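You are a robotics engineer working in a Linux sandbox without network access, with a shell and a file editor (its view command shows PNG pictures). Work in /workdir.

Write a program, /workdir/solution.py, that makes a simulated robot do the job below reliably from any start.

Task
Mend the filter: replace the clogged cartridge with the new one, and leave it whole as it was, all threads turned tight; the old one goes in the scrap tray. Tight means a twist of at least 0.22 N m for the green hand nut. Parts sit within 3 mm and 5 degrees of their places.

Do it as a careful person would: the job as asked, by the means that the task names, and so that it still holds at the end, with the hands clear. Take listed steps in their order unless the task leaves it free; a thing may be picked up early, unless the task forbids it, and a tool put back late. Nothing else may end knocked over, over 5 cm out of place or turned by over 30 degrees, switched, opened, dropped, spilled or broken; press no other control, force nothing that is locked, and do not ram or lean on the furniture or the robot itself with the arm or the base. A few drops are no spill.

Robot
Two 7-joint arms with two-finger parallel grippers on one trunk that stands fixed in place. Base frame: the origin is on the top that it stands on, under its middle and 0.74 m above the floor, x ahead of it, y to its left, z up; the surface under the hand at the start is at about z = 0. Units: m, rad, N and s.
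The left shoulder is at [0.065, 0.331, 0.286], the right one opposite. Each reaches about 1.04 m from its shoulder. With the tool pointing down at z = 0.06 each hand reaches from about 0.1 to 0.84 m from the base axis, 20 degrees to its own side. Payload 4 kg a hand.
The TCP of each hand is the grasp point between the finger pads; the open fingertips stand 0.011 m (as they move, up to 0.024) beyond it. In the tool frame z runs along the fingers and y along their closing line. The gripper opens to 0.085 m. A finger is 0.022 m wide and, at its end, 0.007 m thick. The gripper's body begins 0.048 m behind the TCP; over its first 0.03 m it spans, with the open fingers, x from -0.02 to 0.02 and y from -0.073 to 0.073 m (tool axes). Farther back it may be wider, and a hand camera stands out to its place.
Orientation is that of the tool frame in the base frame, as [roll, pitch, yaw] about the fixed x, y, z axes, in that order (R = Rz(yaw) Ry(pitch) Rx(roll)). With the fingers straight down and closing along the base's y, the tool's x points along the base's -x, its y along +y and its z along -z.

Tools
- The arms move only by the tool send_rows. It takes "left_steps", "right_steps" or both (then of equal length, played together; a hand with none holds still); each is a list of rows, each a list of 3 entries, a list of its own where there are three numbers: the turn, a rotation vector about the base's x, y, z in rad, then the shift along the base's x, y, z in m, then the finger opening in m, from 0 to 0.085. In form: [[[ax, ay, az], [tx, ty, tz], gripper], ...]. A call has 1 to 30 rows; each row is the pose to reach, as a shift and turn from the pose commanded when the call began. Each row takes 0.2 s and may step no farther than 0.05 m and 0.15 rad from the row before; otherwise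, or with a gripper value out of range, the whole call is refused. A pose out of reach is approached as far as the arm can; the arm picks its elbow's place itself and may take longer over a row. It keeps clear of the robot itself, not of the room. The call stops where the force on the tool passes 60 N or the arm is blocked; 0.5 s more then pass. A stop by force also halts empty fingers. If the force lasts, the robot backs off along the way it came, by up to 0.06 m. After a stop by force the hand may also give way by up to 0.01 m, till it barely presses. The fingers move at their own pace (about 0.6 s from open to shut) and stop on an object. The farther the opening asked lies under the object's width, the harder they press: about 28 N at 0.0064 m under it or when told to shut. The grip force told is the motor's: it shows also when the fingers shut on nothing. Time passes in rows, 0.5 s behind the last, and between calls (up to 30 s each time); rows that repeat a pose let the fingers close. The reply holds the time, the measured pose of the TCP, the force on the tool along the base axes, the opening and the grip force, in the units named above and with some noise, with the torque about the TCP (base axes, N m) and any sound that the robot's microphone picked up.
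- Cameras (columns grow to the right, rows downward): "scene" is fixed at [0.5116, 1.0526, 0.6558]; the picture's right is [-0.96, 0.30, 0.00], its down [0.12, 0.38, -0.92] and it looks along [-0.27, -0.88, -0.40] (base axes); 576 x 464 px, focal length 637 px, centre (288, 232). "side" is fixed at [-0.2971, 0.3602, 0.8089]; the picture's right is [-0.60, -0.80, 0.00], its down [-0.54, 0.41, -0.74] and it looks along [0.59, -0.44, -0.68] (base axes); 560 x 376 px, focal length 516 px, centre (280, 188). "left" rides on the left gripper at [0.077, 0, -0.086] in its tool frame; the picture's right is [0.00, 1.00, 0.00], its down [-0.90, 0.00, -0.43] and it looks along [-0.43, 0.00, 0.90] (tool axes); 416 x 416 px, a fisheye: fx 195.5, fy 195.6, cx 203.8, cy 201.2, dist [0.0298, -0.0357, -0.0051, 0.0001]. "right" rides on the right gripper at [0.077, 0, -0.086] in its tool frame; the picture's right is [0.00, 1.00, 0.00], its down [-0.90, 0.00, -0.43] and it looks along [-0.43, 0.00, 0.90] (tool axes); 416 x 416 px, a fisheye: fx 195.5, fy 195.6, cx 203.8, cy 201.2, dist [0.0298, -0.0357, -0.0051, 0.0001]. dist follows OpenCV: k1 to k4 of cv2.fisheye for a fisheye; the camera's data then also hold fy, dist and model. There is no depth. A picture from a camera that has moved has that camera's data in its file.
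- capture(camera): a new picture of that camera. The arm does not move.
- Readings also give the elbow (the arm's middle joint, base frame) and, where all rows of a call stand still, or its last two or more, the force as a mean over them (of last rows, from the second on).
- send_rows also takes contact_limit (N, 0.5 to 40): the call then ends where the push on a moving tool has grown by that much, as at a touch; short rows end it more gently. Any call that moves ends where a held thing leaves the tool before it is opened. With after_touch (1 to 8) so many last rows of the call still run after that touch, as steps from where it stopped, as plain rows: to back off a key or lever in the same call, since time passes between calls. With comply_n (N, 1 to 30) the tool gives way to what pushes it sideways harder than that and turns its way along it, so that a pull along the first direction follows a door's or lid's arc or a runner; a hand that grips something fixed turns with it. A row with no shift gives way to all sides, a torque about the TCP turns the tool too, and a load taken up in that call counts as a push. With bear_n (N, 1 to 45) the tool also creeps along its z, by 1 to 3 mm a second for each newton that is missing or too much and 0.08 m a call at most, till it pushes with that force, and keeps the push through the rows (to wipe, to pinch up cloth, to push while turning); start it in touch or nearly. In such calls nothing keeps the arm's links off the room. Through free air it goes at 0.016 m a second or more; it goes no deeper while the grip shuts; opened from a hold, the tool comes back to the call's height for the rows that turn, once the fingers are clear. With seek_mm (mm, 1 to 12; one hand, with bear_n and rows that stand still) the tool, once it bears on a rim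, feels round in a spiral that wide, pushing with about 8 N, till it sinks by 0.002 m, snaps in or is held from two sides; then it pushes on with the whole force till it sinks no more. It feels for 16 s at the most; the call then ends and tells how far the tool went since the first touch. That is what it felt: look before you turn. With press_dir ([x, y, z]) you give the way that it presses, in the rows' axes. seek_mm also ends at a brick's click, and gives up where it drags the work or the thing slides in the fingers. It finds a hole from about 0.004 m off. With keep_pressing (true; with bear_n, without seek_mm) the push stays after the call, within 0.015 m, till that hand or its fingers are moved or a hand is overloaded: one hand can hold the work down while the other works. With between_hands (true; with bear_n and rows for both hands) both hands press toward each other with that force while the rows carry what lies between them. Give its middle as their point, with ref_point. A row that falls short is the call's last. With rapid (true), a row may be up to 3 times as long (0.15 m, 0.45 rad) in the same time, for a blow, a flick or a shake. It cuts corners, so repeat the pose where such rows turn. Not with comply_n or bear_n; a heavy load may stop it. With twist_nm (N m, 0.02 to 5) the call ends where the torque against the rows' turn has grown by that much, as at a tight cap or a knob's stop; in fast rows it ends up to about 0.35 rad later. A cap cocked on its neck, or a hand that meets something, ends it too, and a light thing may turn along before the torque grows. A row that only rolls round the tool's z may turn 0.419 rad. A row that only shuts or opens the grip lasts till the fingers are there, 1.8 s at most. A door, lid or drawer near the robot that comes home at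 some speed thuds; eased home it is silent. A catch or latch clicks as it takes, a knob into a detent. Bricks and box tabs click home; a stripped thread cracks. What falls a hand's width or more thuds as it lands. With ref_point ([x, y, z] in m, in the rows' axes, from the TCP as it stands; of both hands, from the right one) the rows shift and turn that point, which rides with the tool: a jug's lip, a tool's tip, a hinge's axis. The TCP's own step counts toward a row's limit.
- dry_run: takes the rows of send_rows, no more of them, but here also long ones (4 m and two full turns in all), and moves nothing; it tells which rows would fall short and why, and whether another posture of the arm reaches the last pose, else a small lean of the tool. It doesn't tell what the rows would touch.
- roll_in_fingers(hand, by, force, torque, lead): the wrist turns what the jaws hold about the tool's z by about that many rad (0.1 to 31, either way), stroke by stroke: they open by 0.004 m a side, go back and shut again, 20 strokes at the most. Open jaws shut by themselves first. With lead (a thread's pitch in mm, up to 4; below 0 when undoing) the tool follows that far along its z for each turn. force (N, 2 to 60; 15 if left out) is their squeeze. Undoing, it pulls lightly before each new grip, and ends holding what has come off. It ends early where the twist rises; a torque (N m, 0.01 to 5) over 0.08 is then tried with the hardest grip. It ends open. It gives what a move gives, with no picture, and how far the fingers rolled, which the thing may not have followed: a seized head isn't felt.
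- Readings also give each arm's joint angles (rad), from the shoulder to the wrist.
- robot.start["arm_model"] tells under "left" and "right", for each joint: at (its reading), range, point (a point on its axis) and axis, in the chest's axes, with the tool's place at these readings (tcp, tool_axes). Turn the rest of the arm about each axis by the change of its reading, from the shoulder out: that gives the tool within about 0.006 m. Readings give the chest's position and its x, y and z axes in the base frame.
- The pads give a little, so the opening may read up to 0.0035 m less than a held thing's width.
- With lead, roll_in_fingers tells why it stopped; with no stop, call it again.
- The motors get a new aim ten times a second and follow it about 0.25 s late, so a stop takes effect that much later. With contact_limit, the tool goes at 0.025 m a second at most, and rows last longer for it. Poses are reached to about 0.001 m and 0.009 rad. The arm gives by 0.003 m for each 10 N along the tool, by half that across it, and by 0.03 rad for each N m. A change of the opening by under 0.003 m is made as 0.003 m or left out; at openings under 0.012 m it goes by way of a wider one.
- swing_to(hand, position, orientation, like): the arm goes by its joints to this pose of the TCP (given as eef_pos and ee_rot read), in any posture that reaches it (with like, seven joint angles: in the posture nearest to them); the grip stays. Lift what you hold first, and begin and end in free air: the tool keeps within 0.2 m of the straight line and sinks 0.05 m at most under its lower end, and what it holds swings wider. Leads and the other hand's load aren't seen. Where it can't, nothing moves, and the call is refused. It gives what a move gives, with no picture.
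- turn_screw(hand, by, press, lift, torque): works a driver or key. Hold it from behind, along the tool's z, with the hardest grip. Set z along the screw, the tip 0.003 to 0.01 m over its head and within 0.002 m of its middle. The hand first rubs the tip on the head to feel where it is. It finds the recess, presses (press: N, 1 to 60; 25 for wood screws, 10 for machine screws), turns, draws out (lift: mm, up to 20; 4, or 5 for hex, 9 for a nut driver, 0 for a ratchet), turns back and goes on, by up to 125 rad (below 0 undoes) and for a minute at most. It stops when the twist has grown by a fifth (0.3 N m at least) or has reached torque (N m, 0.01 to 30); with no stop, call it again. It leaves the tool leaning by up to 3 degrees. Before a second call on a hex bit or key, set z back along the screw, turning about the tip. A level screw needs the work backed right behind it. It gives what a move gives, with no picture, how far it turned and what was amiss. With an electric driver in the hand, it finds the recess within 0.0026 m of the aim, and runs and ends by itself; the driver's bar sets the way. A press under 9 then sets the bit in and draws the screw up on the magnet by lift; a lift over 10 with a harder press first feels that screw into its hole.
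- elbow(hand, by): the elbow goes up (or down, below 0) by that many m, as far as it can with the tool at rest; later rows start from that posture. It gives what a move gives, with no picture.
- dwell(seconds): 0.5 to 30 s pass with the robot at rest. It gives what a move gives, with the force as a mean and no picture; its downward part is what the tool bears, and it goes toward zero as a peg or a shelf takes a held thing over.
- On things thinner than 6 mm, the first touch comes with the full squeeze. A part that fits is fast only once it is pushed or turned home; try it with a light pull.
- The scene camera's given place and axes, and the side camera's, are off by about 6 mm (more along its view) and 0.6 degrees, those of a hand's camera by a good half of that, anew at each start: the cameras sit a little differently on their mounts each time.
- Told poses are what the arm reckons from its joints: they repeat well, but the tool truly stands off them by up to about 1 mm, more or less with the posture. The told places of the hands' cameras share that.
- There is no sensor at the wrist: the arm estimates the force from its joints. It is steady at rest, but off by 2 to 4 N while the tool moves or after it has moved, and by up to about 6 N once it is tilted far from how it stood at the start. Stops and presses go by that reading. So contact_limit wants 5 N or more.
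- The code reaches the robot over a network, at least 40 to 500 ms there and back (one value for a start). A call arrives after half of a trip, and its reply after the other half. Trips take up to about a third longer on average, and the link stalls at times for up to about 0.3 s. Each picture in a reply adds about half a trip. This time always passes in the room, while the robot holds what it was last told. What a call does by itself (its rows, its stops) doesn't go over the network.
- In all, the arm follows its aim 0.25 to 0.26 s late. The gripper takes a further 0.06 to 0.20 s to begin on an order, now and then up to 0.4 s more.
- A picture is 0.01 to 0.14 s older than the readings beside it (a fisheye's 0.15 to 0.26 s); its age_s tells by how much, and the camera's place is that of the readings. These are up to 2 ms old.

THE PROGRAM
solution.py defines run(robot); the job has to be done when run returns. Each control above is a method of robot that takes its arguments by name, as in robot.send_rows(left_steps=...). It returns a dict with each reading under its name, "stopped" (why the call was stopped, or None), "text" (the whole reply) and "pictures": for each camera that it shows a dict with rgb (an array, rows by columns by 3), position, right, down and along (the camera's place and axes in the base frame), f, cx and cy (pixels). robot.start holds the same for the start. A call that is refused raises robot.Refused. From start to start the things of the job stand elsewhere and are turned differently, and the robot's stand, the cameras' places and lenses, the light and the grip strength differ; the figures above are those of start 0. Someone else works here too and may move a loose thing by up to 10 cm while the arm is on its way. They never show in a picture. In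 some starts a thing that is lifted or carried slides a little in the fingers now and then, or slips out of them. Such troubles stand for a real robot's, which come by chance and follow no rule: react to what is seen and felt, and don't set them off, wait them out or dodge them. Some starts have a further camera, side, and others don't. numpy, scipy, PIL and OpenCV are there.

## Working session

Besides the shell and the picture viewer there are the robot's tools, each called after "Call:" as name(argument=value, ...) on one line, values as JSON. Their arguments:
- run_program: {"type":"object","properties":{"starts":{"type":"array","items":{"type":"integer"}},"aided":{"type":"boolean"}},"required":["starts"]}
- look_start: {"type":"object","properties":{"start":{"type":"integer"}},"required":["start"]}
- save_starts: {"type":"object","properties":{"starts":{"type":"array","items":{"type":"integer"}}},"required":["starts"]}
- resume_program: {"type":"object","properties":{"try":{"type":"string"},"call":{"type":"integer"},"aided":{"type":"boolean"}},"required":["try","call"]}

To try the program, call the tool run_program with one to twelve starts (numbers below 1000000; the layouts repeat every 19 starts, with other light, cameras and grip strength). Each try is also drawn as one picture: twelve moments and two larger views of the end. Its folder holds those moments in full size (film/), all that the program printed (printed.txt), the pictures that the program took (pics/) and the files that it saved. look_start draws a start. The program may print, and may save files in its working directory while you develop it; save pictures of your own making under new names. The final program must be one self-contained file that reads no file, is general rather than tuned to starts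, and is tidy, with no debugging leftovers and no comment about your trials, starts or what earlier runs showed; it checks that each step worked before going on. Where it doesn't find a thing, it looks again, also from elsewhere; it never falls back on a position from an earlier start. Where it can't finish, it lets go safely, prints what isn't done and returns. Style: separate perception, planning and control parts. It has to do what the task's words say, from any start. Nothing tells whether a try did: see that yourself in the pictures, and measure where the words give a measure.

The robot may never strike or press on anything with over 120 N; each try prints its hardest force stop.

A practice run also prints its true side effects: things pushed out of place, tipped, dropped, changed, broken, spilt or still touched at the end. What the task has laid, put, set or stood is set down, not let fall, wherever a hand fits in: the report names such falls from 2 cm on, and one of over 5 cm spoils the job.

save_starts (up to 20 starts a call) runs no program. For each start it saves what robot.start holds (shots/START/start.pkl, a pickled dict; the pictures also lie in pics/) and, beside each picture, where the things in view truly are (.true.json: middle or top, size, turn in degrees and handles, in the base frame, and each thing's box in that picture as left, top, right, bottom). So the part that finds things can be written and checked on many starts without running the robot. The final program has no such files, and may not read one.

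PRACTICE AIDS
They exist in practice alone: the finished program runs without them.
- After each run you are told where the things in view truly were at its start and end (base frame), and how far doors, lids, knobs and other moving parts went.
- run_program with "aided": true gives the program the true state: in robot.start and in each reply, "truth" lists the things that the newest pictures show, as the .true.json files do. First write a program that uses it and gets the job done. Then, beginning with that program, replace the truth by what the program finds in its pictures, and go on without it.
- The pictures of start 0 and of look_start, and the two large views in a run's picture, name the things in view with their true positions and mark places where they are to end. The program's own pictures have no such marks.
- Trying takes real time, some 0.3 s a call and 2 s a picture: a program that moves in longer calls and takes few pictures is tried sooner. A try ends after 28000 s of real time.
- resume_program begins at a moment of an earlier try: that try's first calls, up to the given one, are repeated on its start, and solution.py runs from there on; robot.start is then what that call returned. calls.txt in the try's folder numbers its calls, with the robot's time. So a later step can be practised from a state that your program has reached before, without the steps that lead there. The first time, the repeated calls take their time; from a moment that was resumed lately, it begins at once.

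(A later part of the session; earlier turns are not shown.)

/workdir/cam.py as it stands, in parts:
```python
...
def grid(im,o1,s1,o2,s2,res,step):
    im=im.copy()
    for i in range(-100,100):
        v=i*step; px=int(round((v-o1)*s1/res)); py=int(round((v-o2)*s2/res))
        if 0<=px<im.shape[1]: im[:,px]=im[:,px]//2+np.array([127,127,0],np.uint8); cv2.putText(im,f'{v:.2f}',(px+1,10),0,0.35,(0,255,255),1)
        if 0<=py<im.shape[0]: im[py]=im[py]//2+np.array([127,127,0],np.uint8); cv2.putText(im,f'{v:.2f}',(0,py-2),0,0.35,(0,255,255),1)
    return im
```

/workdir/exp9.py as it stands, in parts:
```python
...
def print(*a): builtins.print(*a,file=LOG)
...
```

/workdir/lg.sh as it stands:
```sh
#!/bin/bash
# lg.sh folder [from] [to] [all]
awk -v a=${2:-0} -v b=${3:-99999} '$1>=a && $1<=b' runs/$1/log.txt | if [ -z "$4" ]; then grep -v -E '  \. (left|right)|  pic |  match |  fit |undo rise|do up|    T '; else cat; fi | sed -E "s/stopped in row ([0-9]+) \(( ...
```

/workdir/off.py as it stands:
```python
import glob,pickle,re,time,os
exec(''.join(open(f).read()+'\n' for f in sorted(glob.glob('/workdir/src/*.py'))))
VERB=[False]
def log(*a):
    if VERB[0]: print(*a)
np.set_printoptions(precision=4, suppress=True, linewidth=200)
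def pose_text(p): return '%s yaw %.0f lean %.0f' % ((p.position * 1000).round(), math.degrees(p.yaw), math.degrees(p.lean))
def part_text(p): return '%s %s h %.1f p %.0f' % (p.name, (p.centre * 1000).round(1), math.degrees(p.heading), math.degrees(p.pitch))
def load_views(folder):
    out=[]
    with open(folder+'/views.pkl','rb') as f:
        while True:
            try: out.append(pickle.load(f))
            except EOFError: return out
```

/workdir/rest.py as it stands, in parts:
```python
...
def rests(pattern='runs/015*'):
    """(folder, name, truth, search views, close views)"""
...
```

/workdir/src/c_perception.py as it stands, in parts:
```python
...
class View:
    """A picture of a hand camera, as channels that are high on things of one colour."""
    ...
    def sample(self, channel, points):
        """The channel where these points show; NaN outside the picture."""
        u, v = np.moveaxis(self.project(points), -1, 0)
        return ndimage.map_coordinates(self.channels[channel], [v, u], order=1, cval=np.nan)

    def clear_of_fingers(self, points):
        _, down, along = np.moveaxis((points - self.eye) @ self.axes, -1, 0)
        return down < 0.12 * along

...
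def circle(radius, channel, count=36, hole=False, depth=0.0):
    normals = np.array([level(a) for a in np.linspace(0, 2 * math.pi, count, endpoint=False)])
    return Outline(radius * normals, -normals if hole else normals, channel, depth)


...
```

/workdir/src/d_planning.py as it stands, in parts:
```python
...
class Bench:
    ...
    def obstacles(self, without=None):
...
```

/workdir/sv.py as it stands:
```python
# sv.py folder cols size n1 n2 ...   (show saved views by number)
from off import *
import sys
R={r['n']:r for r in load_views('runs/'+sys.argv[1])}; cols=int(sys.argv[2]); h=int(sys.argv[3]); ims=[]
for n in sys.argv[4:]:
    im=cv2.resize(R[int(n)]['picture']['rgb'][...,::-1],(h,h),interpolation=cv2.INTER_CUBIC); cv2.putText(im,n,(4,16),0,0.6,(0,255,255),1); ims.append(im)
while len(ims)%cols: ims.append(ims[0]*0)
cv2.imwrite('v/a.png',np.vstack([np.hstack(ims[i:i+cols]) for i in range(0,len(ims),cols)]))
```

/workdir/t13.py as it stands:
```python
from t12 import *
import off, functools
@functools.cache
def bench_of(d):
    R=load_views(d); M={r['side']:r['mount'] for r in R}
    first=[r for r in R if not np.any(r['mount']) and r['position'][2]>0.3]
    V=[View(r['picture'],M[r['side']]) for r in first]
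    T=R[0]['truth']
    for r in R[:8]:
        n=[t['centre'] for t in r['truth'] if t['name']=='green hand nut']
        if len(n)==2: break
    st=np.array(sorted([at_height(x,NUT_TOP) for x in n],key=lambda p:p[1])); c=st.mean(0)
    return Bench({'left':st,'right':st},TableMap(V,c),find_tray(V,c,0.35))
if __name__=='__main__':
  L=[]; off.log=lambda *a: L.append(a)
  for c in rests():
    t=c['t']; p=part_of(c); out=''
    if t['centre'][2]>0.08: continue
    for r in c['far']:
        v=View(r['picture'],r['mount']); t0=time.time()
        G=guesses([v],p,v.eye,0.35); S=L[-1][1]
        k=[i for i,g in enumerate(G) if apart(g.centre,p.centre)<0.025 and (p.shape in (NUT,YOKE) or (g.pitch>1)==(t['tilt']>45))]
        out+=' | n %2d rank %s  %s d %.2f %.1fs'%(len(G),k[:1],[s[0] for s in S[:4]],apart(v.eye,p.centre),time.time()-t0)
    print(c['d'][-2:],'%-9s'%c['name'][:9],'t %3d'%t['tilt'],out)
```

View /workdir/runs/016_start40/film.png

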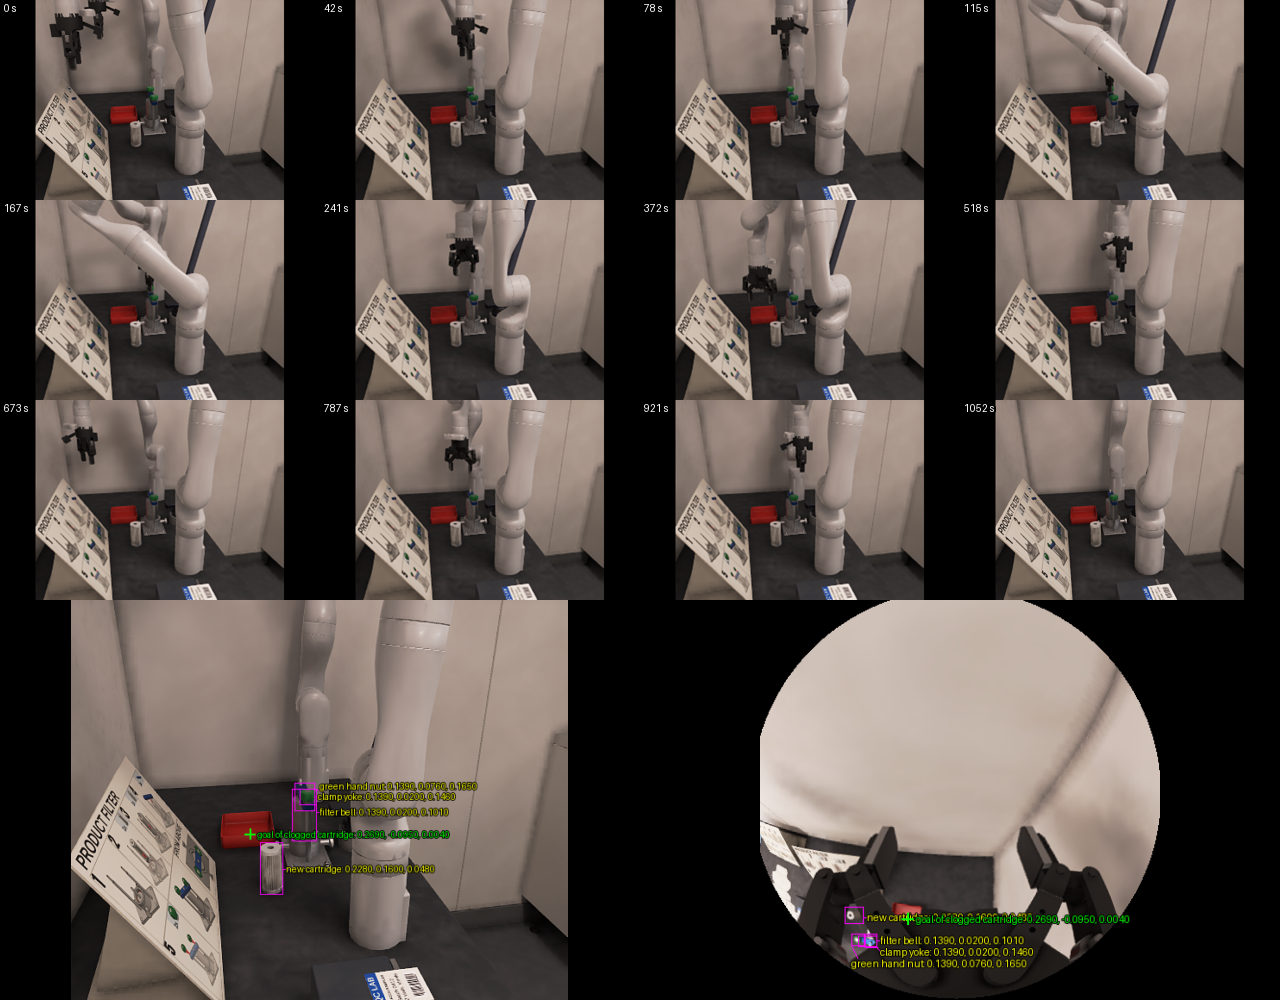

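```bash
cd /workdir && cat t12.py | head -30; cat > tm.py <<'EOF'
from t13 import *
import sys
ims=[]
for d in sys.argv[1:]:
    b=bench_of('runs/'+d); t=b.table
    R=load_views('runs/'+d); M={r['side']:r['mount'] for r in R}
    first=[r for r in R if not np.any(r['mount']) and r['position'][2]>0.3]
    V=[View(r['picture'],M[r['side']]) for r in first]
    plans=np.array([np.where(v.clear_of_fingers(t.grid),v.sample('light',t.grid),np.nan) for v in V])
    g=np.nan_to_num(np.exp(np.nanmedian(plans,0))-20).clip(0,255)
    im=np.stack([g,g,g],-1)
    im[...,1]+=(t.room>0.03)*60+(t.room>0)*30; im[...,2]+=(t.foreign>0)*70+(t.foreign>0.04)*60
    im=cv2.resize(im.clip(0,255).astype(np.uint8)[::-1,::-1],None,fx=2,fy=2,interpolation=cv2.INTER_NEAREST)
    def px(p):
        c=(np.array(p[:2])-t.grid[0,0,:2])/t.CELL; n=len(t.grid)-1
        return int((n-c[1])*2),int((n-c[0])*2)
    for x,y,r,top in b.obstacles():
        if r!=0.012 or top<0.05 and False: cv2.circle(im,px((x,y)),max(1,int(r/t.CELL*2)),(255,200,0),1)
    cv2.putText(im,d,(4,16),0,0.5,(0,255,255),1); ims.append(im)
while len(ims)%3: ims.append(ims[0]*0)
cv2.imwrite('v/a.png',np.vstack([np.hstack(ims[i:i+3]) for i in range(0,len(ims),3)]))
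EOF
python tm.py 016_start40 016_start41 016_start43 016_start44 016_start45 016_start55 2>&1 | tail -3
```

```text
from rest import *
SH={'nut':(NUT,'green'),'yoke':(YOKE,'blue'),'bell':(BELL,'light'),'clogged':(CARTRIDGE,'brown'),'new':(CARTRIDGE,'light')}
def part_of(c):
    k=[k for k in SH if k in c['name']][0]; return Part(c['name'],*SH[k],np.array(c['t']['centre']))
if __name__=='__main__':
  rng=np.random.default_rng(0)
  for c in rests():
    t=c['t']; p=part_of(c); V=[View(r['picture'],r['mount']) for r in c['far'][1:]+c['close'][:1]]
    if p.shape in (BELL,CARTRIDGE) and t['tilt']<5: continue
    g=at_height(p.centre+rng.normal(0,0.003,3),0); h=math.radians(t['yaw']+(0 if p.shape is YOKE else 90))+rng.normal(0,0.08)
    if p.shape is NUT: H=[(0,UPRIGHT),(0,UPSIDE_DOWN)]+[(a*math.pi/4,LYING) for a in range(8)]
    elif p.shape is YOKE: H=[(h,UPRIGHT)]
    elif p.shape is BELL: H=[(h,LYING),(h+math.pi,LYING)]
    else: H=[(h,LYING)]
    t0=time.time(); out=''
    for lifts in ((0,),(0.005,0.03)):
      R=[]
      for hh,pp in H:
        for lift in lifts:
          for sh in ((0,-0.011,0.011) if p.shape is BELL else (0,)):
            R.append(fit_pose(V,p.resting(g+UP*lift+sh*level(hh),hh,pp),lift>0))
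      R.sort(key=lambda r:-r[0]); s,q=R[0]; ce=q.centre
      other=[r[0] for r in R if abs(r[1].axis@q.axis-1)>0.3]
      if p.shape is BELL: ce=ce+q.axis*0.011
      out+=' | %.2f next %.2f %-18s p %3.0f dh %3.0f'%(s,other[0] if other else 0,((ce-p.centre)*1000).round(0),math.degrees(q.pitch),math.degrees(wrap(q.heading-math.radians(t['yaw']+(0 if p.shape is YOKE else 90)),math.pi)))
    print(c['d'][-2:],'%-9s'%c['name'][:9],'t %3d z %2.0f'%(t['tilt'],t['centre'][2]*1000),out,'%.1fs'%(time.time()-t0))
/workdir/tm.py:10: RuntimeWarning: All-NaN slice encountered
  g=np.nan_to_num(np.exp(np.nanmedian(plans,0))-20).clip(0,255)
```

View /workdir/v/a.png

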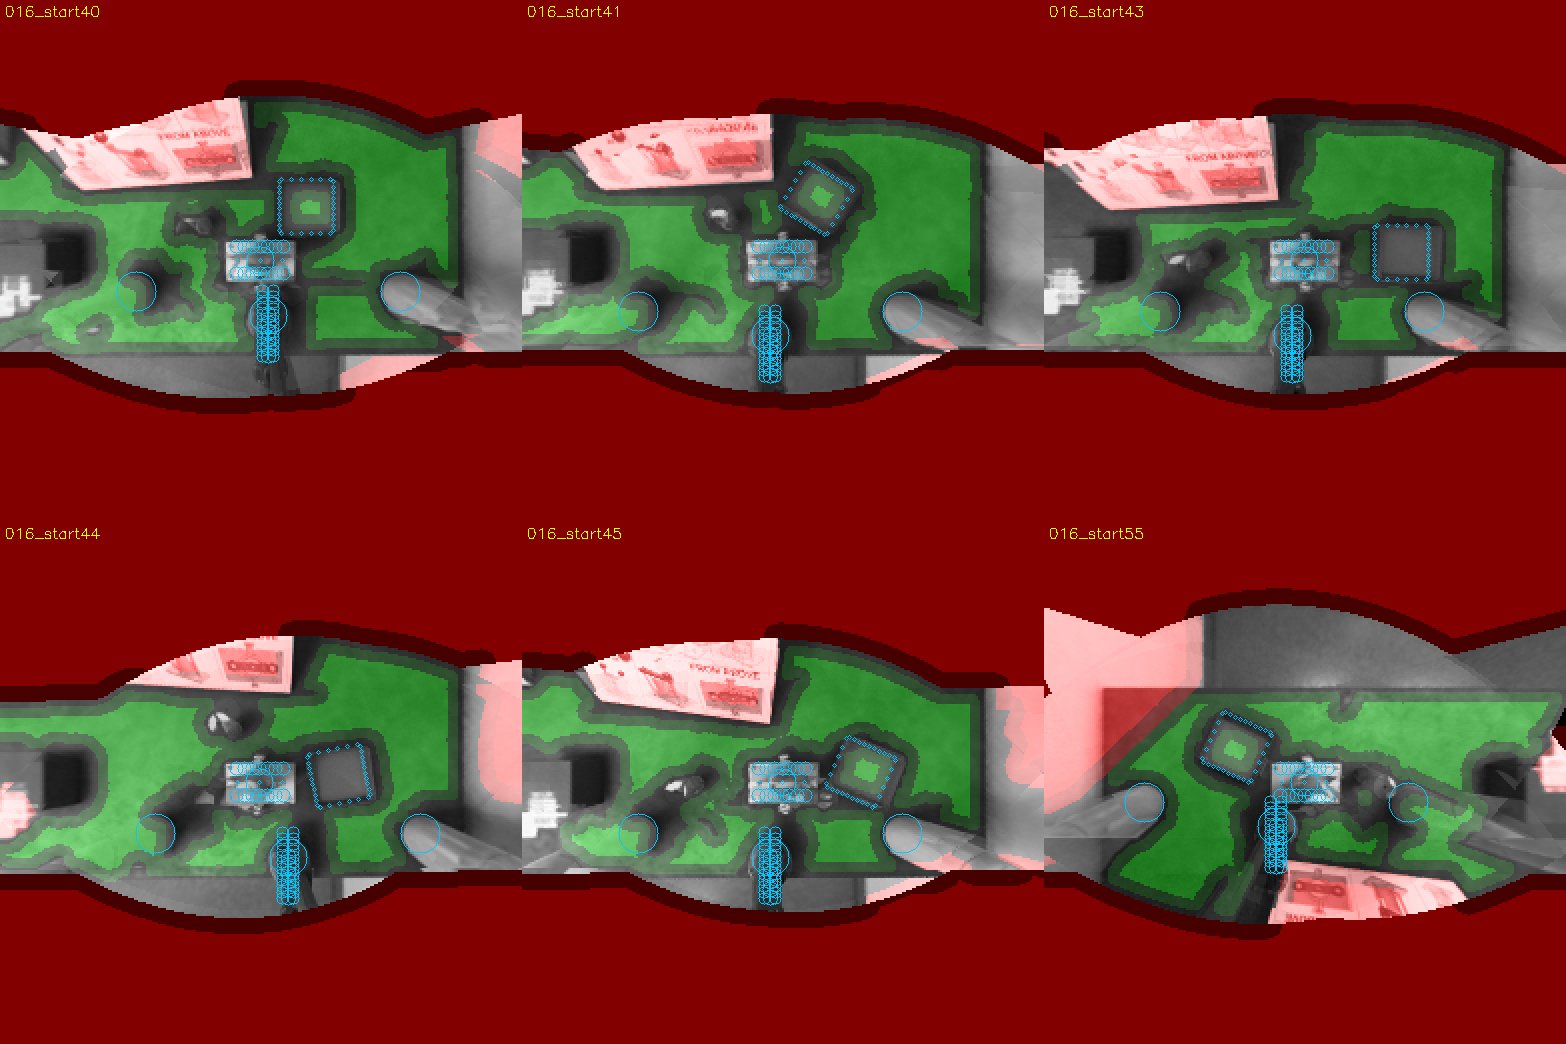

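```bash
cd /workdir && for s in 44; do W=150 ./lg.sh 016_start$s 0 9999 all | grep -E 'STEP|TROUBLE|HOOK|found|go the|go a free|T green|T clamp' | awk '!/ T /{print; n=0} / T /{l=$0} ' | cut -c1-120 | tail -n +8; done
```

```text
 226.6   go the right nut left cost 6.28 [ 174.5 -150.5   31.5] yaw 42 lean 26 3
 237.5 TROUBLE the fingers met something on their way to the right nut
 253.6   found right nut [ 166.  -148.7   18.8] h 296.5 p 90
 253.6   go the right nut left cost 5.91 [ 171.5 -152.5   30.9] yaw -4 lean 17 3
 267.9   go a free spot left cost 0.71 [ 374.6 -114.9   28.3] yaw 0 lean 17 3
 287.3 STEP take off the left nut
 287.3   go the left nut left cost 0.57 [188.6 126.1 178. ] yaw 90 lean 0 3
 421.1   go a free spot left cost 0.73 [343.6 360.   25.6] yaw 270 lean -0 3
 423.3 HOOK drops left nut
 425.7 TROUBLE the left nut slipped out of the fingers
 443.6   found left nut [303.8  13.9  14.8] h 173.6 p 180
 443.6   go the left nut left cost 3.92 [298.1   6.1  29. ] yaw 54 lean -34 3
 458.8   go a free spot left cost 1.17 [343.7 373.9  24.9] yaw 90 lean 56 3
 476.9 STEP take off the yoke
 476.9   go the yoke left cost 0.88 [188.7  70.1 165.5] yaw 90 lean 0 3
 489.4   go a free spot left cost 1.50 [344.1  -9.7  25.6] yaw 135 lean 0 3
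 493.9 HOOK drops yoke
 495.9 TROUBLE the yoke slipped out of the fingers
 512.1   found yoke [365.1 108.6   6. ] h 131.9 p 0
 524.2   go the yoke right cost 1.81 [365.1 108.6  25.5] yaw 312 lean 0 3
 532.3 TROUBLE the fingers met something on their way to the yoke
 547.5   found yoke [365.4 109.2   6. ] h 132.2 p 0
 547.5   go the yoke right cost 3.81 [365.4 109.2  25.5] yaw 312 lean 0 3
 555.3 TROUBLE the fingers met something on their way to the yoke
 570.8   found yoke [365.8 109.1   6. ] h 132.2 p 0
 570.8   go the yoke right cost 5.20 [382.6  90.6  25.5] yaw 326 lean 0 3
 582.8   go a free spot right cost 1.56 [ 333.8 -234.5   25.7] yaw 270 lean -0 3
 600.5 STEP take off the bell
 609.5   go the bell left cost 0.90 [188.7  70.1 125. ] yaw 135 lean 0 3
 620.1 HOOK drops bell
 625.5 TROUBLE the bell slipped out of the fingers
 674.4   found bell [188.6  69.9  89.5] h 0.0 p 0
 674.4   go the bell left cost 0.91 [188.6  69.9 125. ] yaw 135 lean 0 3
 688.8   go a free spot left cost 1.01 [  63.9 -174.9   85.1] yaw 180 lean -0 3
 706.1 STEP scrap the clogged cartridge
 706.1   go the clogged cartridge left cost 0.36 [188.7  70.1 123. ] yaw 120 lean 0 3
 719.0   go the tray left cost 0.00 [ 203.7 -127.    87.8] yaw 105 lean 0 4
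 720.4 HOOK drops clogged cartridge
 724.3 TROUBLE the clogged cartridge slipped out of the fingers
 741.5   found clogged cartridge [ 200.6 -128.9   52. ] h -0.0 p 0
 741.5   go the clogged cartridge left cost 0.00 [ 200.6 -128.9   87. ] yaw 105 lean 0 3
 751.0   go a free spot left cost 1.16 [328.8  -0.   83.1] yaw 135 lean 0 3
 767.4   go the clogged cartridge left cost 0.01 [329.2  -0.1  83. ] yaw 135 lean 0 3
 777.1   go the tray left cost 0.00 [ 203.8 -127.1   87. ] yaw 105 lean 0 3
 792.4 STEP fit the new cartridge
 792.4   go the new cartridge left cost 0.03 [320.8 136.1  83. ] yaw 120 lean 0 3
 810.2   found new cartridge [398.3 172.2  48. ] h 0.0 p 0
 810.2   go the new cartridge left cost 0.88 [398.3 172.2  83. ] yaw 45 lean 0 3
 823.6   go the filter left cost 0.37 [188.7  70.3 123.1] yaw 120 lean 0 3
 825.5 HOOK drops new cartridge
 828.2 TROUBLE the new cartridge slipped out of the fingers
 842.1   found new cartridge [363.1 127.1  20. ] h 8.7 p 90
 842.1   go the new cartridge left cost 0.78 [358.8 126.4  26.4] yaw 189 lean 34 3
 854.1   go a free spot left cost 1.16 [328.9   6.2  52.5] yaw 270 lean -56 3
 873.9   go the new cartridge left cost 0.01 [328.5  -1.1  83. ] yaw 135 lean 0 3
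 889.9   go the filter left cost 0.36 [188.9  70.5 122.9] yaw 120 lean -0 3
 903.9 STEP fit the bell
 903.9   go the bell left cost 0.06 [  63.5 -175.1   85. ] yaw 150 lean 0 3
 914.8   go the filter left cost 0.92 [188.5  70.3 124.5] yaw 135 lean -0 3
 914.8 HOOK drops bell
 917.2 TROUBLE the bell slipped out of the fingers
 931.6   found bell [  64.3 -175.2   49.5] h 0.0 p 0
 931.6   go the bell left cost 0.06 [  64.3 -175.2   85. ] yaw 150 lean 0 3
 942.0   go the filter left cost 0.92 [188.8  70.  125.1] yaw 135 lean 0 3
 961.1 STEP fit the yoke
 961.1   go the yoke left cost 0.43 [ 334.2 -206.5   25.5] yaw 91 lean 0 3
 971.9   go the filter left cost 0.87 [189.5  69.9 165.8] yaw 90 lean 0 3
 974.0 HOOK drops yoke
 977.3 TROUBLE the yoke slipped out of the fingers
 992.8   found yoke [305.1 121.3   6. ] h 117.4 p 0
 992.8   go the yoke left cost 0.52 [305.1 121.3  25.5] yaw 117 lean 0 3
1002.4   go the filter left cost 0.90 [189.3  70.1 165.2] yaw 90 lean 0 3
1015.0 STEP screw on the right nut
1015.0   go the right nut left cost 0.50 [ 375.1 -127.1   27.2] yaw 75 lean -34 3
1028.4 TROUBLE the fingers did not close on the right nut
1044.2   found right nut [ 377.  -115.3   15.2] h 269.4 p 90
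1054.9   go the right nut right cost 0.55 [ 376.8 -130.3   25.9] yaw 269 lean 46 3
1062.8 TROUBLE the fingers met something on their way to the right nut
1079.2   found right nut [ 377.3 -115.3   15.2] h 268.7 p 90
1079.2   go the right nut right cost 0.99 [ 379.8 -130.    25.9] yaw 104 lean -46 3
1090.5 TROUBLE the fingers met something on their way to the right nut
1107.0   found right nut [ 377.3 -115.2   15.2] h 269.1 p 90
1118.7   go the right nut left cost 2.50 [ 375.  -127.1   27.2] yaw 74 lean -34 3
1131.5 TROUBLE the fingers did not close on the right nut
1149.5   found right nut [ 376.9 -115.1   15.2] h 269.9 p 90
1160.3   go the right nut right cost 2.55 [ 376.9 -130.1   25.9] yaw 270 lean 46 3
1168.3 TROUBLE the fingers met something on their way to the right nut
1184.8   found right nut [ 377.3 -115.    15.2] h 267.1 p 90
1184.8   go the right nut right cost 2.99 [ 379.4 -129.8   25.9] yaw 102 lean -46 3
1195.9 TROUBLE the fingers met something on their way to the right nut
```

```bash
cd /workdir && W=200 ./lg.sh 016_start44 1015 1092 all | grep -v -E 'pic|match|fit |lookout' | awk '/\. (left|right)/{ if ($0 ~ /TOUCH|gap 5[0-9]|gap [0-3]/ ) print; next} {print}' | cut -c1-200 | tail -52; W=200 ./lg.sh 016_start44 524 557 all | grep -E 'TOUCH|T clamp|sight|go the'
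```

```text
1015.0   sight yoke [188.7  70.1 146. ] h 90.1 p 0 -> yoke [189.3  70.  146. ] h 90.0 p 0
1015.0 STEP screw on the right nut
1015.0   go the right nut left cost 0.50 [ 375.1 -127.1   27.2] yaw 75 lean -34 3
1020.3         . left [ 375.3 -127.1  133.3] yaw 75 lean -34 gap 50.4 gf 0.0 F [1.6, 1.7, -0.2] tw -0.080 elb [ 0.24 -0.01  0.47] q7 0.593  
1020.3       pose 0.60
1020.3   sight right nut [ 377.1 -115.2   15.2] h 630.4 p 90 -> right nut [ 378.  -114.1   15.2] h 631.3 p 90
1025.1         . left [ 376.  -126.5   36.4] yaw 76 lean -34 gap 50.4 gf 0.1 F [0.6, 0.0, 2.3] tw -0.100 elb [ 0.25 -0.02  0.42] q7 0.522  
1026.1         . left [ 375.9 -126.    27.2] yaw 76 lean -34 gap 50.4 gf 0.0 F [1.0, -0.5, 1.5] tw 0.010 elb [ 0.25 -0.02  0.42] q7 0.517  
1027.1         . left [ 375.9 -126.2   27.6] yaw 76 lean -34 gap 50.4 gf 0.0 F [0.9, -0.6, 1.4] tw 0.000 elb [ 0.25 -0.02  0.42] q7 0.517  
1028.4         . left [ 375.8 -126.4   27.6] yaw 76 lean -35 gap 38.0 gf 38.3 F [0.4, 0.0, 1.7] tw -0.100 elb [ 0.25 -0.03  0.41] q7 0.518  
1028.4 TROUBLE the fingers did not close on the right nut
1035.3   guess 1.00 right nut [ 378.  -118.1   15.2] h 90.0 p 90
1044.2       recognise 0.74 right nut [ 377.  -115.3   15.2] h 269.4 p 90
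1044.2   found right nut [ 377.  -115.3   15.2] h 269.4 p 90
1054.9   go the right nut right cost 0.55 [ 376.8 -130.3   25.9] yaw 269 lean 46 3
1060.4         . right [ 376.9 -130.3   86.6] yaw 269 lean 46 gap 50.4 gf 0.2 F [0.2, 0.1, -0.3] tw 0.100 elb [ 0.33 -0.32  0.61] q7 2.957  
1060.4       pose 0.61
1060.4   sight right nut [ 377.  -115.3   15.2] h 269.4 p 90 -> right nut [ 377.4 -113.6   15.2] h 268.2 p 90
1062.8         . right [ 375.8 -128.2   53.6] yaw 269 lean 46 gap 50.4 gf 0.1 F [2.2, 0.0, -0.9] tw 0.320 elb [ 0.35 -0.38  0.58] q7 3.063 stopped in row 8 (right hand): the arm was blocked (upper arm
1062.8 TROUBLE the fingers met something on their way to the right nut
1070.8   guess 1.00 right nut [ 377.4 -119.6   15.2] h 90.0 p 90
1079.2       recognise 0.79 right nut [ 377.3 -115.3   15.2] h 268.7 p 90
1079.2   found right nut [ 377.3 -115.3   15.2] h 268.7 p 90
1079.2   go the right nut right cost 0.99 [ 379.8 -130.    25.9] yaw 104 lean -46 3
1087.8         . right [ 380.1 -129.8  155. ] yaw 104 lean -46 gap 50.1 gf 0.1 F [2.0, 1.4, -1.5] tw 0.340 elb [ 0.28 -0.37  0.64] q7 -0.646  
1087.8       pose 0.53
1087.8   sight right nut [ 377.3 -115.3   15.2] h 268.7 p 90 -> right nut [ 378.4 -115.1   15.2] h 264.6 p 90
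1090.5         . right [ 380.4 -127.5  138.4] yaw 104 lean -45 gap 50.1 gf 0.2 F [0.6, -1.0, -0.2] tw -0.070 elb [ 0.29 -0.36  0.64] q7 -0.552 stopped in row 6 (right hand): the arm was blocked (upper
1090.5 TROUBLE the fingers met something on their way to the right nut
 524.2   go the yoke right cost 1.81 [365.1 108.6  25.5] yaw 312 lean 0 3
 530.4   sight yoke [365.1 108.6   6. ] h 131.9 p 0 -> yoke [366.2 108.8   6. ] h 131.9 p 0
 532.3         . right [365.9 109.1  72.5] yaw 312 lean -0 gap 46.0 gf 0.2 F [0.4, 0.7, -0.3] tw 0.060 elb [ 0.29 -0.12  0.58] q7 1.082 TOUCH
 547.5   go the yoke right cost 3.81 [365.4 109.2  25.5] yaw 312 lean 0 3
 553.5   sight yoke [365.4 109.2   6. ] h 132.2 p 0 -> yoke [366.4 109.    6. ] h 132.0 p 0
 555.3         . right [366.5 109.4  72. ] yaw 312 lean 0 gap 46.0 gf 0.1 F [1.0, 1.2, -1.9] tw 0.120 elb [ 0.29 -0.13  0.58] q7 1.066 TOUCH
```

```bash
cd /workdir && grep -h -E 'blocked|TOUCH|force on the tool' runs/016_start44/log.txt | awk '$1>225 && $1<240 || $1>530 && $1<556 || $1>1060' | cut -c1-420 | head -8; grep -E ' T green' runs/016_start44/log.txt | tail -5;  grep -c . runs/016_start44/log.txt; awk '$1>=510 && $1<=531 && /pic/' runs/016_start44/log.txt; awk '$1>=1015 && $1<=1045 && /pic/' runs/016_start44/log.txt; grep -h -o -E 'blocked \([^)]*\)' runs/01[3-6]*/log.txt | sort | uniq -c
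```

```text
 237.5         . left [ 175.  -151.4   49.6] yaw 43 lean 26 gap 50.4 gf 0.0 F [-0.6, 0.2, 2.0] tw 0.070 elb [0.22 0.1  0.6 ] q7 1.946 stopped in row 11 (left hand): the force on the tool changed by as much as was asked; the commanded pose now lies on the row's line, as far along as the tool got 
 532.3         . right [365.9 109.1  72.5] yaw 312 lean -0 gap 46.0 gf 0.2 F [0.4, 0.7, -0.3] tw 0.060 elb [ 0.29 -0.12  0.58] q7 1.082 stopped in row 5 (right hand): the force on the tool changed by as much as was asked; the commanded pose now lies on the row's line, as far along as the tool got 
 555.3         . right [366.5 109.4  72. ] yaw 312 lean 0 gap 46.0 gf 0.1 F [1.0, 1.2, -1.9] tw 0.120 elb [ 0.29 -0.13  0.58] q7 1.066 stopped in row 5 (right hand): the force on the tool changed by as much as was asked; the commanded pose now lies on the row's line, as far along as the tool got 
1062.8         . right [ 375.8 -128.2   53.6] yaw 269 lean 46 gap 50.4 gf 0.1 F [2.2, 0.0, -0.9] tw 0.320 elb [ 0.35 -0.38  0.58] q7 3.063 stopped in row 8 (right hand): the arm was blocked (upper arm on something outside); the commanded pose is now the measured one 
1090.5         . right [ 380.4 -127.5  138.4] yaw 104 lean -45 gap 50.1 gf 0.2 F [0.6, -1.0, -0.2] tw -0.070 elb [ 0.29 -0.36  0.64] q7 -0.552 stopped in row 6 (right hand): the arm was blocked (upper arm on something outside); the commanded pose is now the measured one 
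1168.3         . right [ 376.2 -128.1   50.7] yaw 270 lean 45 gap 50.1 gf 0.0 F [-0.5, 0.7, -0.7] tw 0.030 elb [ 0.36 -0.37  0.58] q7 3.079 stopped in row 9 (right hand): the arm was blocked (upper arm on something outside); the commanded pose is now the measured one 
1195.9         . right [ 380.2 -127.   144.5] yaw 102 lean -45 gap 50.1 gf 0.1 F [-0.1, 0.7, -0.8] tw -0.100 elb [ 0.28 -0.36  0.64] q7 -0.564 stopped in row 5 (right hand): the arm was blocked (upper arm on something outside); the commanded pose is now the measured one 
 466.0         T green hand nut [0.344, 0.358, 0.145] yaw 179.0 tilt 90
 470.5         T green hand nut [0.344, 0.358, 0.049] yaw -180.0 tilt 90
 471.5         T green hand nut [0.344, 0.358, 0.039] yaw -180.0 tilt 91
 474.3         T green hand nut [0.343, 0.358, 0.016] yaw 180.0 tilt 90
 475.5         T green hand nut [0.343, 0.358, 0.015] yaw 179.0 tilt 90
1188
 512.1         pic 34
 530.4         pic 35
1015.0         pic 94
1020.3         pic 95
1035.3         pic 96
1040.5         pic 97
1044.2         pic 98
      6 blocked (hand on something outside)
      6 blocked (upper arm on something outside)
```

```bash
cd /workdir && for s in 45 55 43; do echo == $s; W=150 ./lg.sh 016_start$s 0 9999 all | grep -E 'STEP|TROUBLE|HOOK|found|go the|go a free' | cut -c1-135 | tail -n 22; done; grep -h 'hand on something' runs/016*/log.txt | cut -c1-100
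```

```text
== 45
 954.1   go the new cartridge right cost 0.50 [192.7 176.2  83. ] yaw 255 lean 0 3
 968.0   go the filter right cost 0.36 [189.  -29.8 123.1] yaw 240 lean -0 4
 985.8 STEP fit the bell
 995.7   go the bell left cost 0.00 [324.  -66.6  85. ] yaw 120 lean 0 3
1008.9   go the filter left cost 0.91 [189.6 -30.3 125.7] yaw 135 lean -0 3
1008.9 HOOK drops bell
1011.8 TROUBLE the bell slipped out of the fingers
1032.1   found bell [374.7 -89.9  27.3] h 312.3 p 90
1032.1   go the bell left cost 0.92 [357.9 -71.4  27.3] yaw 132 lean -34 3
1048.7   go a free spot left cost 3.40 [ 439.9 -105.7   24.4] yaw 225 lean 56 3
1071.0   go the bell left cost 0.02 [ 441.2 -106.1   85. ] yaw 105 lean 0 3
1088.5   go the filter left cost 0.92 [189.8 -30.4 125.4] yaw 135 lean 1 3
1109.2 STEP fit the yoke
1109.2   go the yoke left cost 0.33 [285.6 148.1  25.5] yaw 90 lean 0 3
1122.1   go the filter left cost 0.86 [188.5 -30.3 166. ] yaw 90 lean -0 3
1125.3 HOOK drops yoke
1129.0 TROUBLE the yoke slipped out of the fingers
1457.7 TROUBLE the yoke is not to be seen
1823.1 TROUBLE the yoke is not to be seen
2140.9 TROUBLE the yoke is not to be seen
2445.4 TROUBLE the yoke is not to be seen
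2771.0 TROUBLE the yoke is not to be seen
== 55
 502.2 HOOK drops yoke
 505.6 TROUBLE the yoke slipped out of the fingers
 519.6   found yoke [319.8  -9.3   6. ] h 88.8 p 0
 519.6   go the yoke right cost 0.03 [319.8  -9.3  25.5] yaw 269 lean 0 3
 530.3   go a free spot right cost 1.78 [306.1 -10.1  25.7] yaw 270 lean 0 3
 532.7 TROUBLE the yoke slipped out of the fingers
 546.6   found yoke [323.8  -9.    6. ] h 87.8 p 0
 546.6   go the yoke right cost 0.03 [323.8  -9.   25.5] yaw 268 lean 0 3
 557.1   go a free spot right cost 1.74 [306.2 -12.5  25.6] yaw 270 lean 0 3
 572.0 STEP take off the bell
 572.0   go the bell right cost 0.91 [110.7 -71.2 125. ] yaw 225 lean 0 3
 587.9   go a free spot right cost 2.37 [ 60.7 119.   85.6] yaw 270 lean 0 3
 590.3 HOOK drops bell
 592.9 TROUBLE the bell slipped out of the fingers
 606.1   found bell [ 9.  91.3 27.3] h 170.1 p 90
 620.2   go the bell left cost 1.92 [-15.6  95.5  27.3] yaw -24 lean -34 4
 634.3 TROUBLE the fingers met something on their way to the bell
 639.5 TROUBLE the left arm refused a move: it found no way there; nothing moved
 663.3   found bell [ 8.8 91.4 27.3] h 170.1 p 90
 677.5 TROUBLE no hand gets to the bell
 692.0 TROUBLE no hand gets to the bell
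 706.8 TROUBLE no hand gets to the bell
== 43
 385.5 HOOK drops left nut
 388.3 TROUBLE the left nut slipped out of the fingers
 411.2   found left nut [  95.6 -133.3   13. ] h -16.5 p 0
 411.2   go the left nut left cost 0.18 [  95.6 -133.3   26. ] yaw 44 lean 0 3
 423.5   go a free spot left cost 0.91 [  63.7 -193.6   26.1] yaw 180 lean -0 3
 443.2 STEP take off the yoke
 443.2   go the yoke left cost 0.88 [188.4 -29.2 165.5] yaw 90 lean 0 3
 454.2 HOOK drops yoke
 457.2 TROUBLE the yoke slipped out of the fingers
 469.4   found yoke [187.6 -29.7 146. ] h 89.1 p 0
 469.4   go the yoke left cost 0.88 [187.6 -29.7 165.5] yaw 89 lean 0 3
 481.1   go a free spot left cost 1.44 [ 438.2 -103.7   26. ] yaw 135 lean 0 3
 497.7 STEP take off the bell
 497.7   go the bell left cost 0.90 [188.4 -29.2 125. ] yaw 135 lean 0 3
 513.8   go a free spot left cost 1.79 [288.8  50.5  85. ] yaw 135 lean 0 4
 516.1 HOOK drops bell
 518.1 TROUBLE the bell slipped out of the fingers
 842.1 TROUBLE the bell is not to be seen
1195.5 TROUBLE the bell is not to be seen
1518.9 TROUBLE the bell is not to be seen
1845.4 TROUBLE the bell is not to be seen
2204.3 TROUBLE the bell is not to be seen
 638.7         . right [497.5 -88.9 318.9] yaw 178 lean -3 gap 85.3 gf 0.1 F [0.5, 0.0, 2.1] tw 0.06
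 638.7 TROUBLE the right arm did not get where it was sent (stopped in row 14 (right hand): the arm 
 841.0         . right [503.6 -72.6 312.9] yaw 181 lean 1 gap 85.3 gf 0.0 F [-0.2, 0.1, -0.7] tw 0.0
 841.0 TROUBLE the right arm did not get where it was sent (stopped in row 17 (right hand): the arm 
1045.8         . right [506.5 -62.7 311. ] yaw 185 lean 3 gap 85.3 gf 0.0 F [-0.1, 1.4, 1.9] tw 0.01
1045.8 TROUBLE the right arm did not get where it was sent (stopped in row 20 (right hand): the arm 
```

```bash
cd /workdir && W=150 ./lg.sh 016_start45 1125 1230 all | grep -E 'guess|recogn|T clamp|pic' | cut -c1-120 | head -40; W=150 ./lg.sh 016_start45 0 954 | grep -E 'STEP|TROUBLE|HOOK|found|go the' | cut -c1-120 | grep -A14 'HOOK drops yoke'; python - <<'EOF'
from rest import *
for c in rests():
    t=c['t']
    if 'yoke' in c['name'] or t['tilt'] not in range(0,4) and t['tilt'] not in range(87,94) and t['tilt']<177: print(c['d'][-2:],c['name'],t['centre'],t['tilt'],t['yaw'])
EOF
```

```text
1125.3         T clamp yoke [0.286, 0.149, 0.212] yaw 90.0 tilt 0
1129.0         T clamp yoke [0.115, 0.03, 0.032] yaw 101.0 tilt 90
1135.7         pic 82
1135.7   guess 0.97 yoke [107.4  33.2   6. ] h 96.0 p 0
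1144.0         pic 83
1154.7         pic 84
1154.7       recognise 0.18 yoke [111.7  34.1   6. ] h 98.7 p 0
1162.6         pic 85
1162.6   guess 0.74 yoke [90.2 38.8  6. ] h 90.0 p 0
1170.6         pic 86
1176.4         pic 87
1176.4       recognise 0.38 yoke [110.1  29.5  35.2] h 100.8 p 18
1176.4   guess 0.67 yoke [167.3 -16.3 146. ] h 84.0 p 0
1181.8         pic 88
1186.2         pic 89
1186.2       recognise 0.07 yoke [156.6 -16.5 146. ] h 90.4 p 0
1193.1         pic 90
1193.1   guess 0.92 yoke [114.   24.8   6. ] h 102.0 p 0
1199.5         pic 91
1209.4         pic 92
1209.4       recognise 0.28 yoke [115.9   3.6   6. ] h 98.3 p 0
1219.0         pic 93
1219.0   guess 0.92 yoke [114.   44.4   6. ] h 102.0 p 0
1228.8         pic 94
 558.6 HOOK drops yoke
 561.0 TROUBLE the yoke slipped out of the fingers
 580.3   found yoke [262.6  64.7   6. ] h 96.5 p 0
 580.3   go the yoke left cost 0.89 [262.6  64.7  25.5] yaw 96 lean 0 3
 589.5 TROUBLE the fingers met something on their way to the yoke
 609.0   found yoke [262.7  64.9   6. ] h 96.3 p 0
 609.0   go the yoke left cost 0.95 [262.7  64.9  25.5] yaw 276 lean 0 3
 624.2 TROUBLE the fingers met something on their way to the yoke
 648.1   found yoke [262.7  64.5   6. ] h 96.4 p 0
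 648.1   go the yoke left cost 2.89 [262.7  64.5  25.5] yaw 96 lean 0 3
 657.5 TROUBLE the fingers met something on their way to the yoke
 676.9   found yoke [262.4  65.1   6. ] h 96.4 p 0
 676.9   go the yoke left cost 3.13 [262.4  65.1  25.5] yaw 262 lean 0 3
 719.2 STEP take off the bell
 719.2   go the bell left cost 0.90 [189.7 -30.3 125. ] yaw 135 lean 0 3
40 yoke [0.208, -0.013, 0.042] 2 -90.0
41 yoke [0.096, 0.089, 0.006] 180 -119.0
43 yoke [0.373, -0.119, 0.006] 0 -82.0
43 bell [0.068, -0.075, 0.04] 77 37.0
44 yoke [0.361, -0.119, 0.006] 180 -59.0
45 yoke [0.374, -0.182, 0.006] 0 -33.0
47 yoke [0.166, -0.143, 0.006] 0 -59.0
48 yoke [0.067, 0.023, 0.006] 0 -96.0
50 yoke [0.283, -0.161, 0.006] 0 -82.0
53 left nut [0.125, 0.01, 0.017] 164 168.0
53 yoke [0.119, -0.159, 0.014] 59 6.0
55 yoke [0.27, -0.034, 0.006] 180 96.0
55 clogged cartridge [0.175, -0.126, 0.036] 111 -42.0
```

```bash
cd /workdir && W=150 ./lg.sh 016_start45 580 660 all | grep -E 'TOUCH|pic|T ' | cut -c1-140 | head -24; python sv.py 016_start45 3 416 82 83 84 87 91 92
```

```text
 580.3         pic 31
 585.3         pic 32
 589.5         . left [263.1  65.5  29.6] yaw 96 lean -0 gap 46.2 gf 0.6 F [1.0, -0.2, 2.0] tw 0.140 elb [0.19 0.14 0.64] q7 0.749 TOUCH
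 597.1         pic 33
 603.2         pic 34
 609.0         pic 35
 620.0         pic 36
 624.2         . left [263.1  64.2  29.5] yaw 276 lean -0 gap 46.2 gf 0.1 F [0.4, 0.9, 1.8] tw 0.090 elb [0.16 0.12 0.63] q7 -2.087 TOUCH
 636.0         pic 37
 642.3         pic 38
 648.1         pic 39
 653.4         pic 40
 657.5         . left [262.7  64.1  29.6] yaw 97 lean 0 gap 46.2 gf 0.1 F [0.7, 0.6, 2.3] tw 0.130 elb [0.17 0.12 0.63] q7 0.977 TOUCH
```

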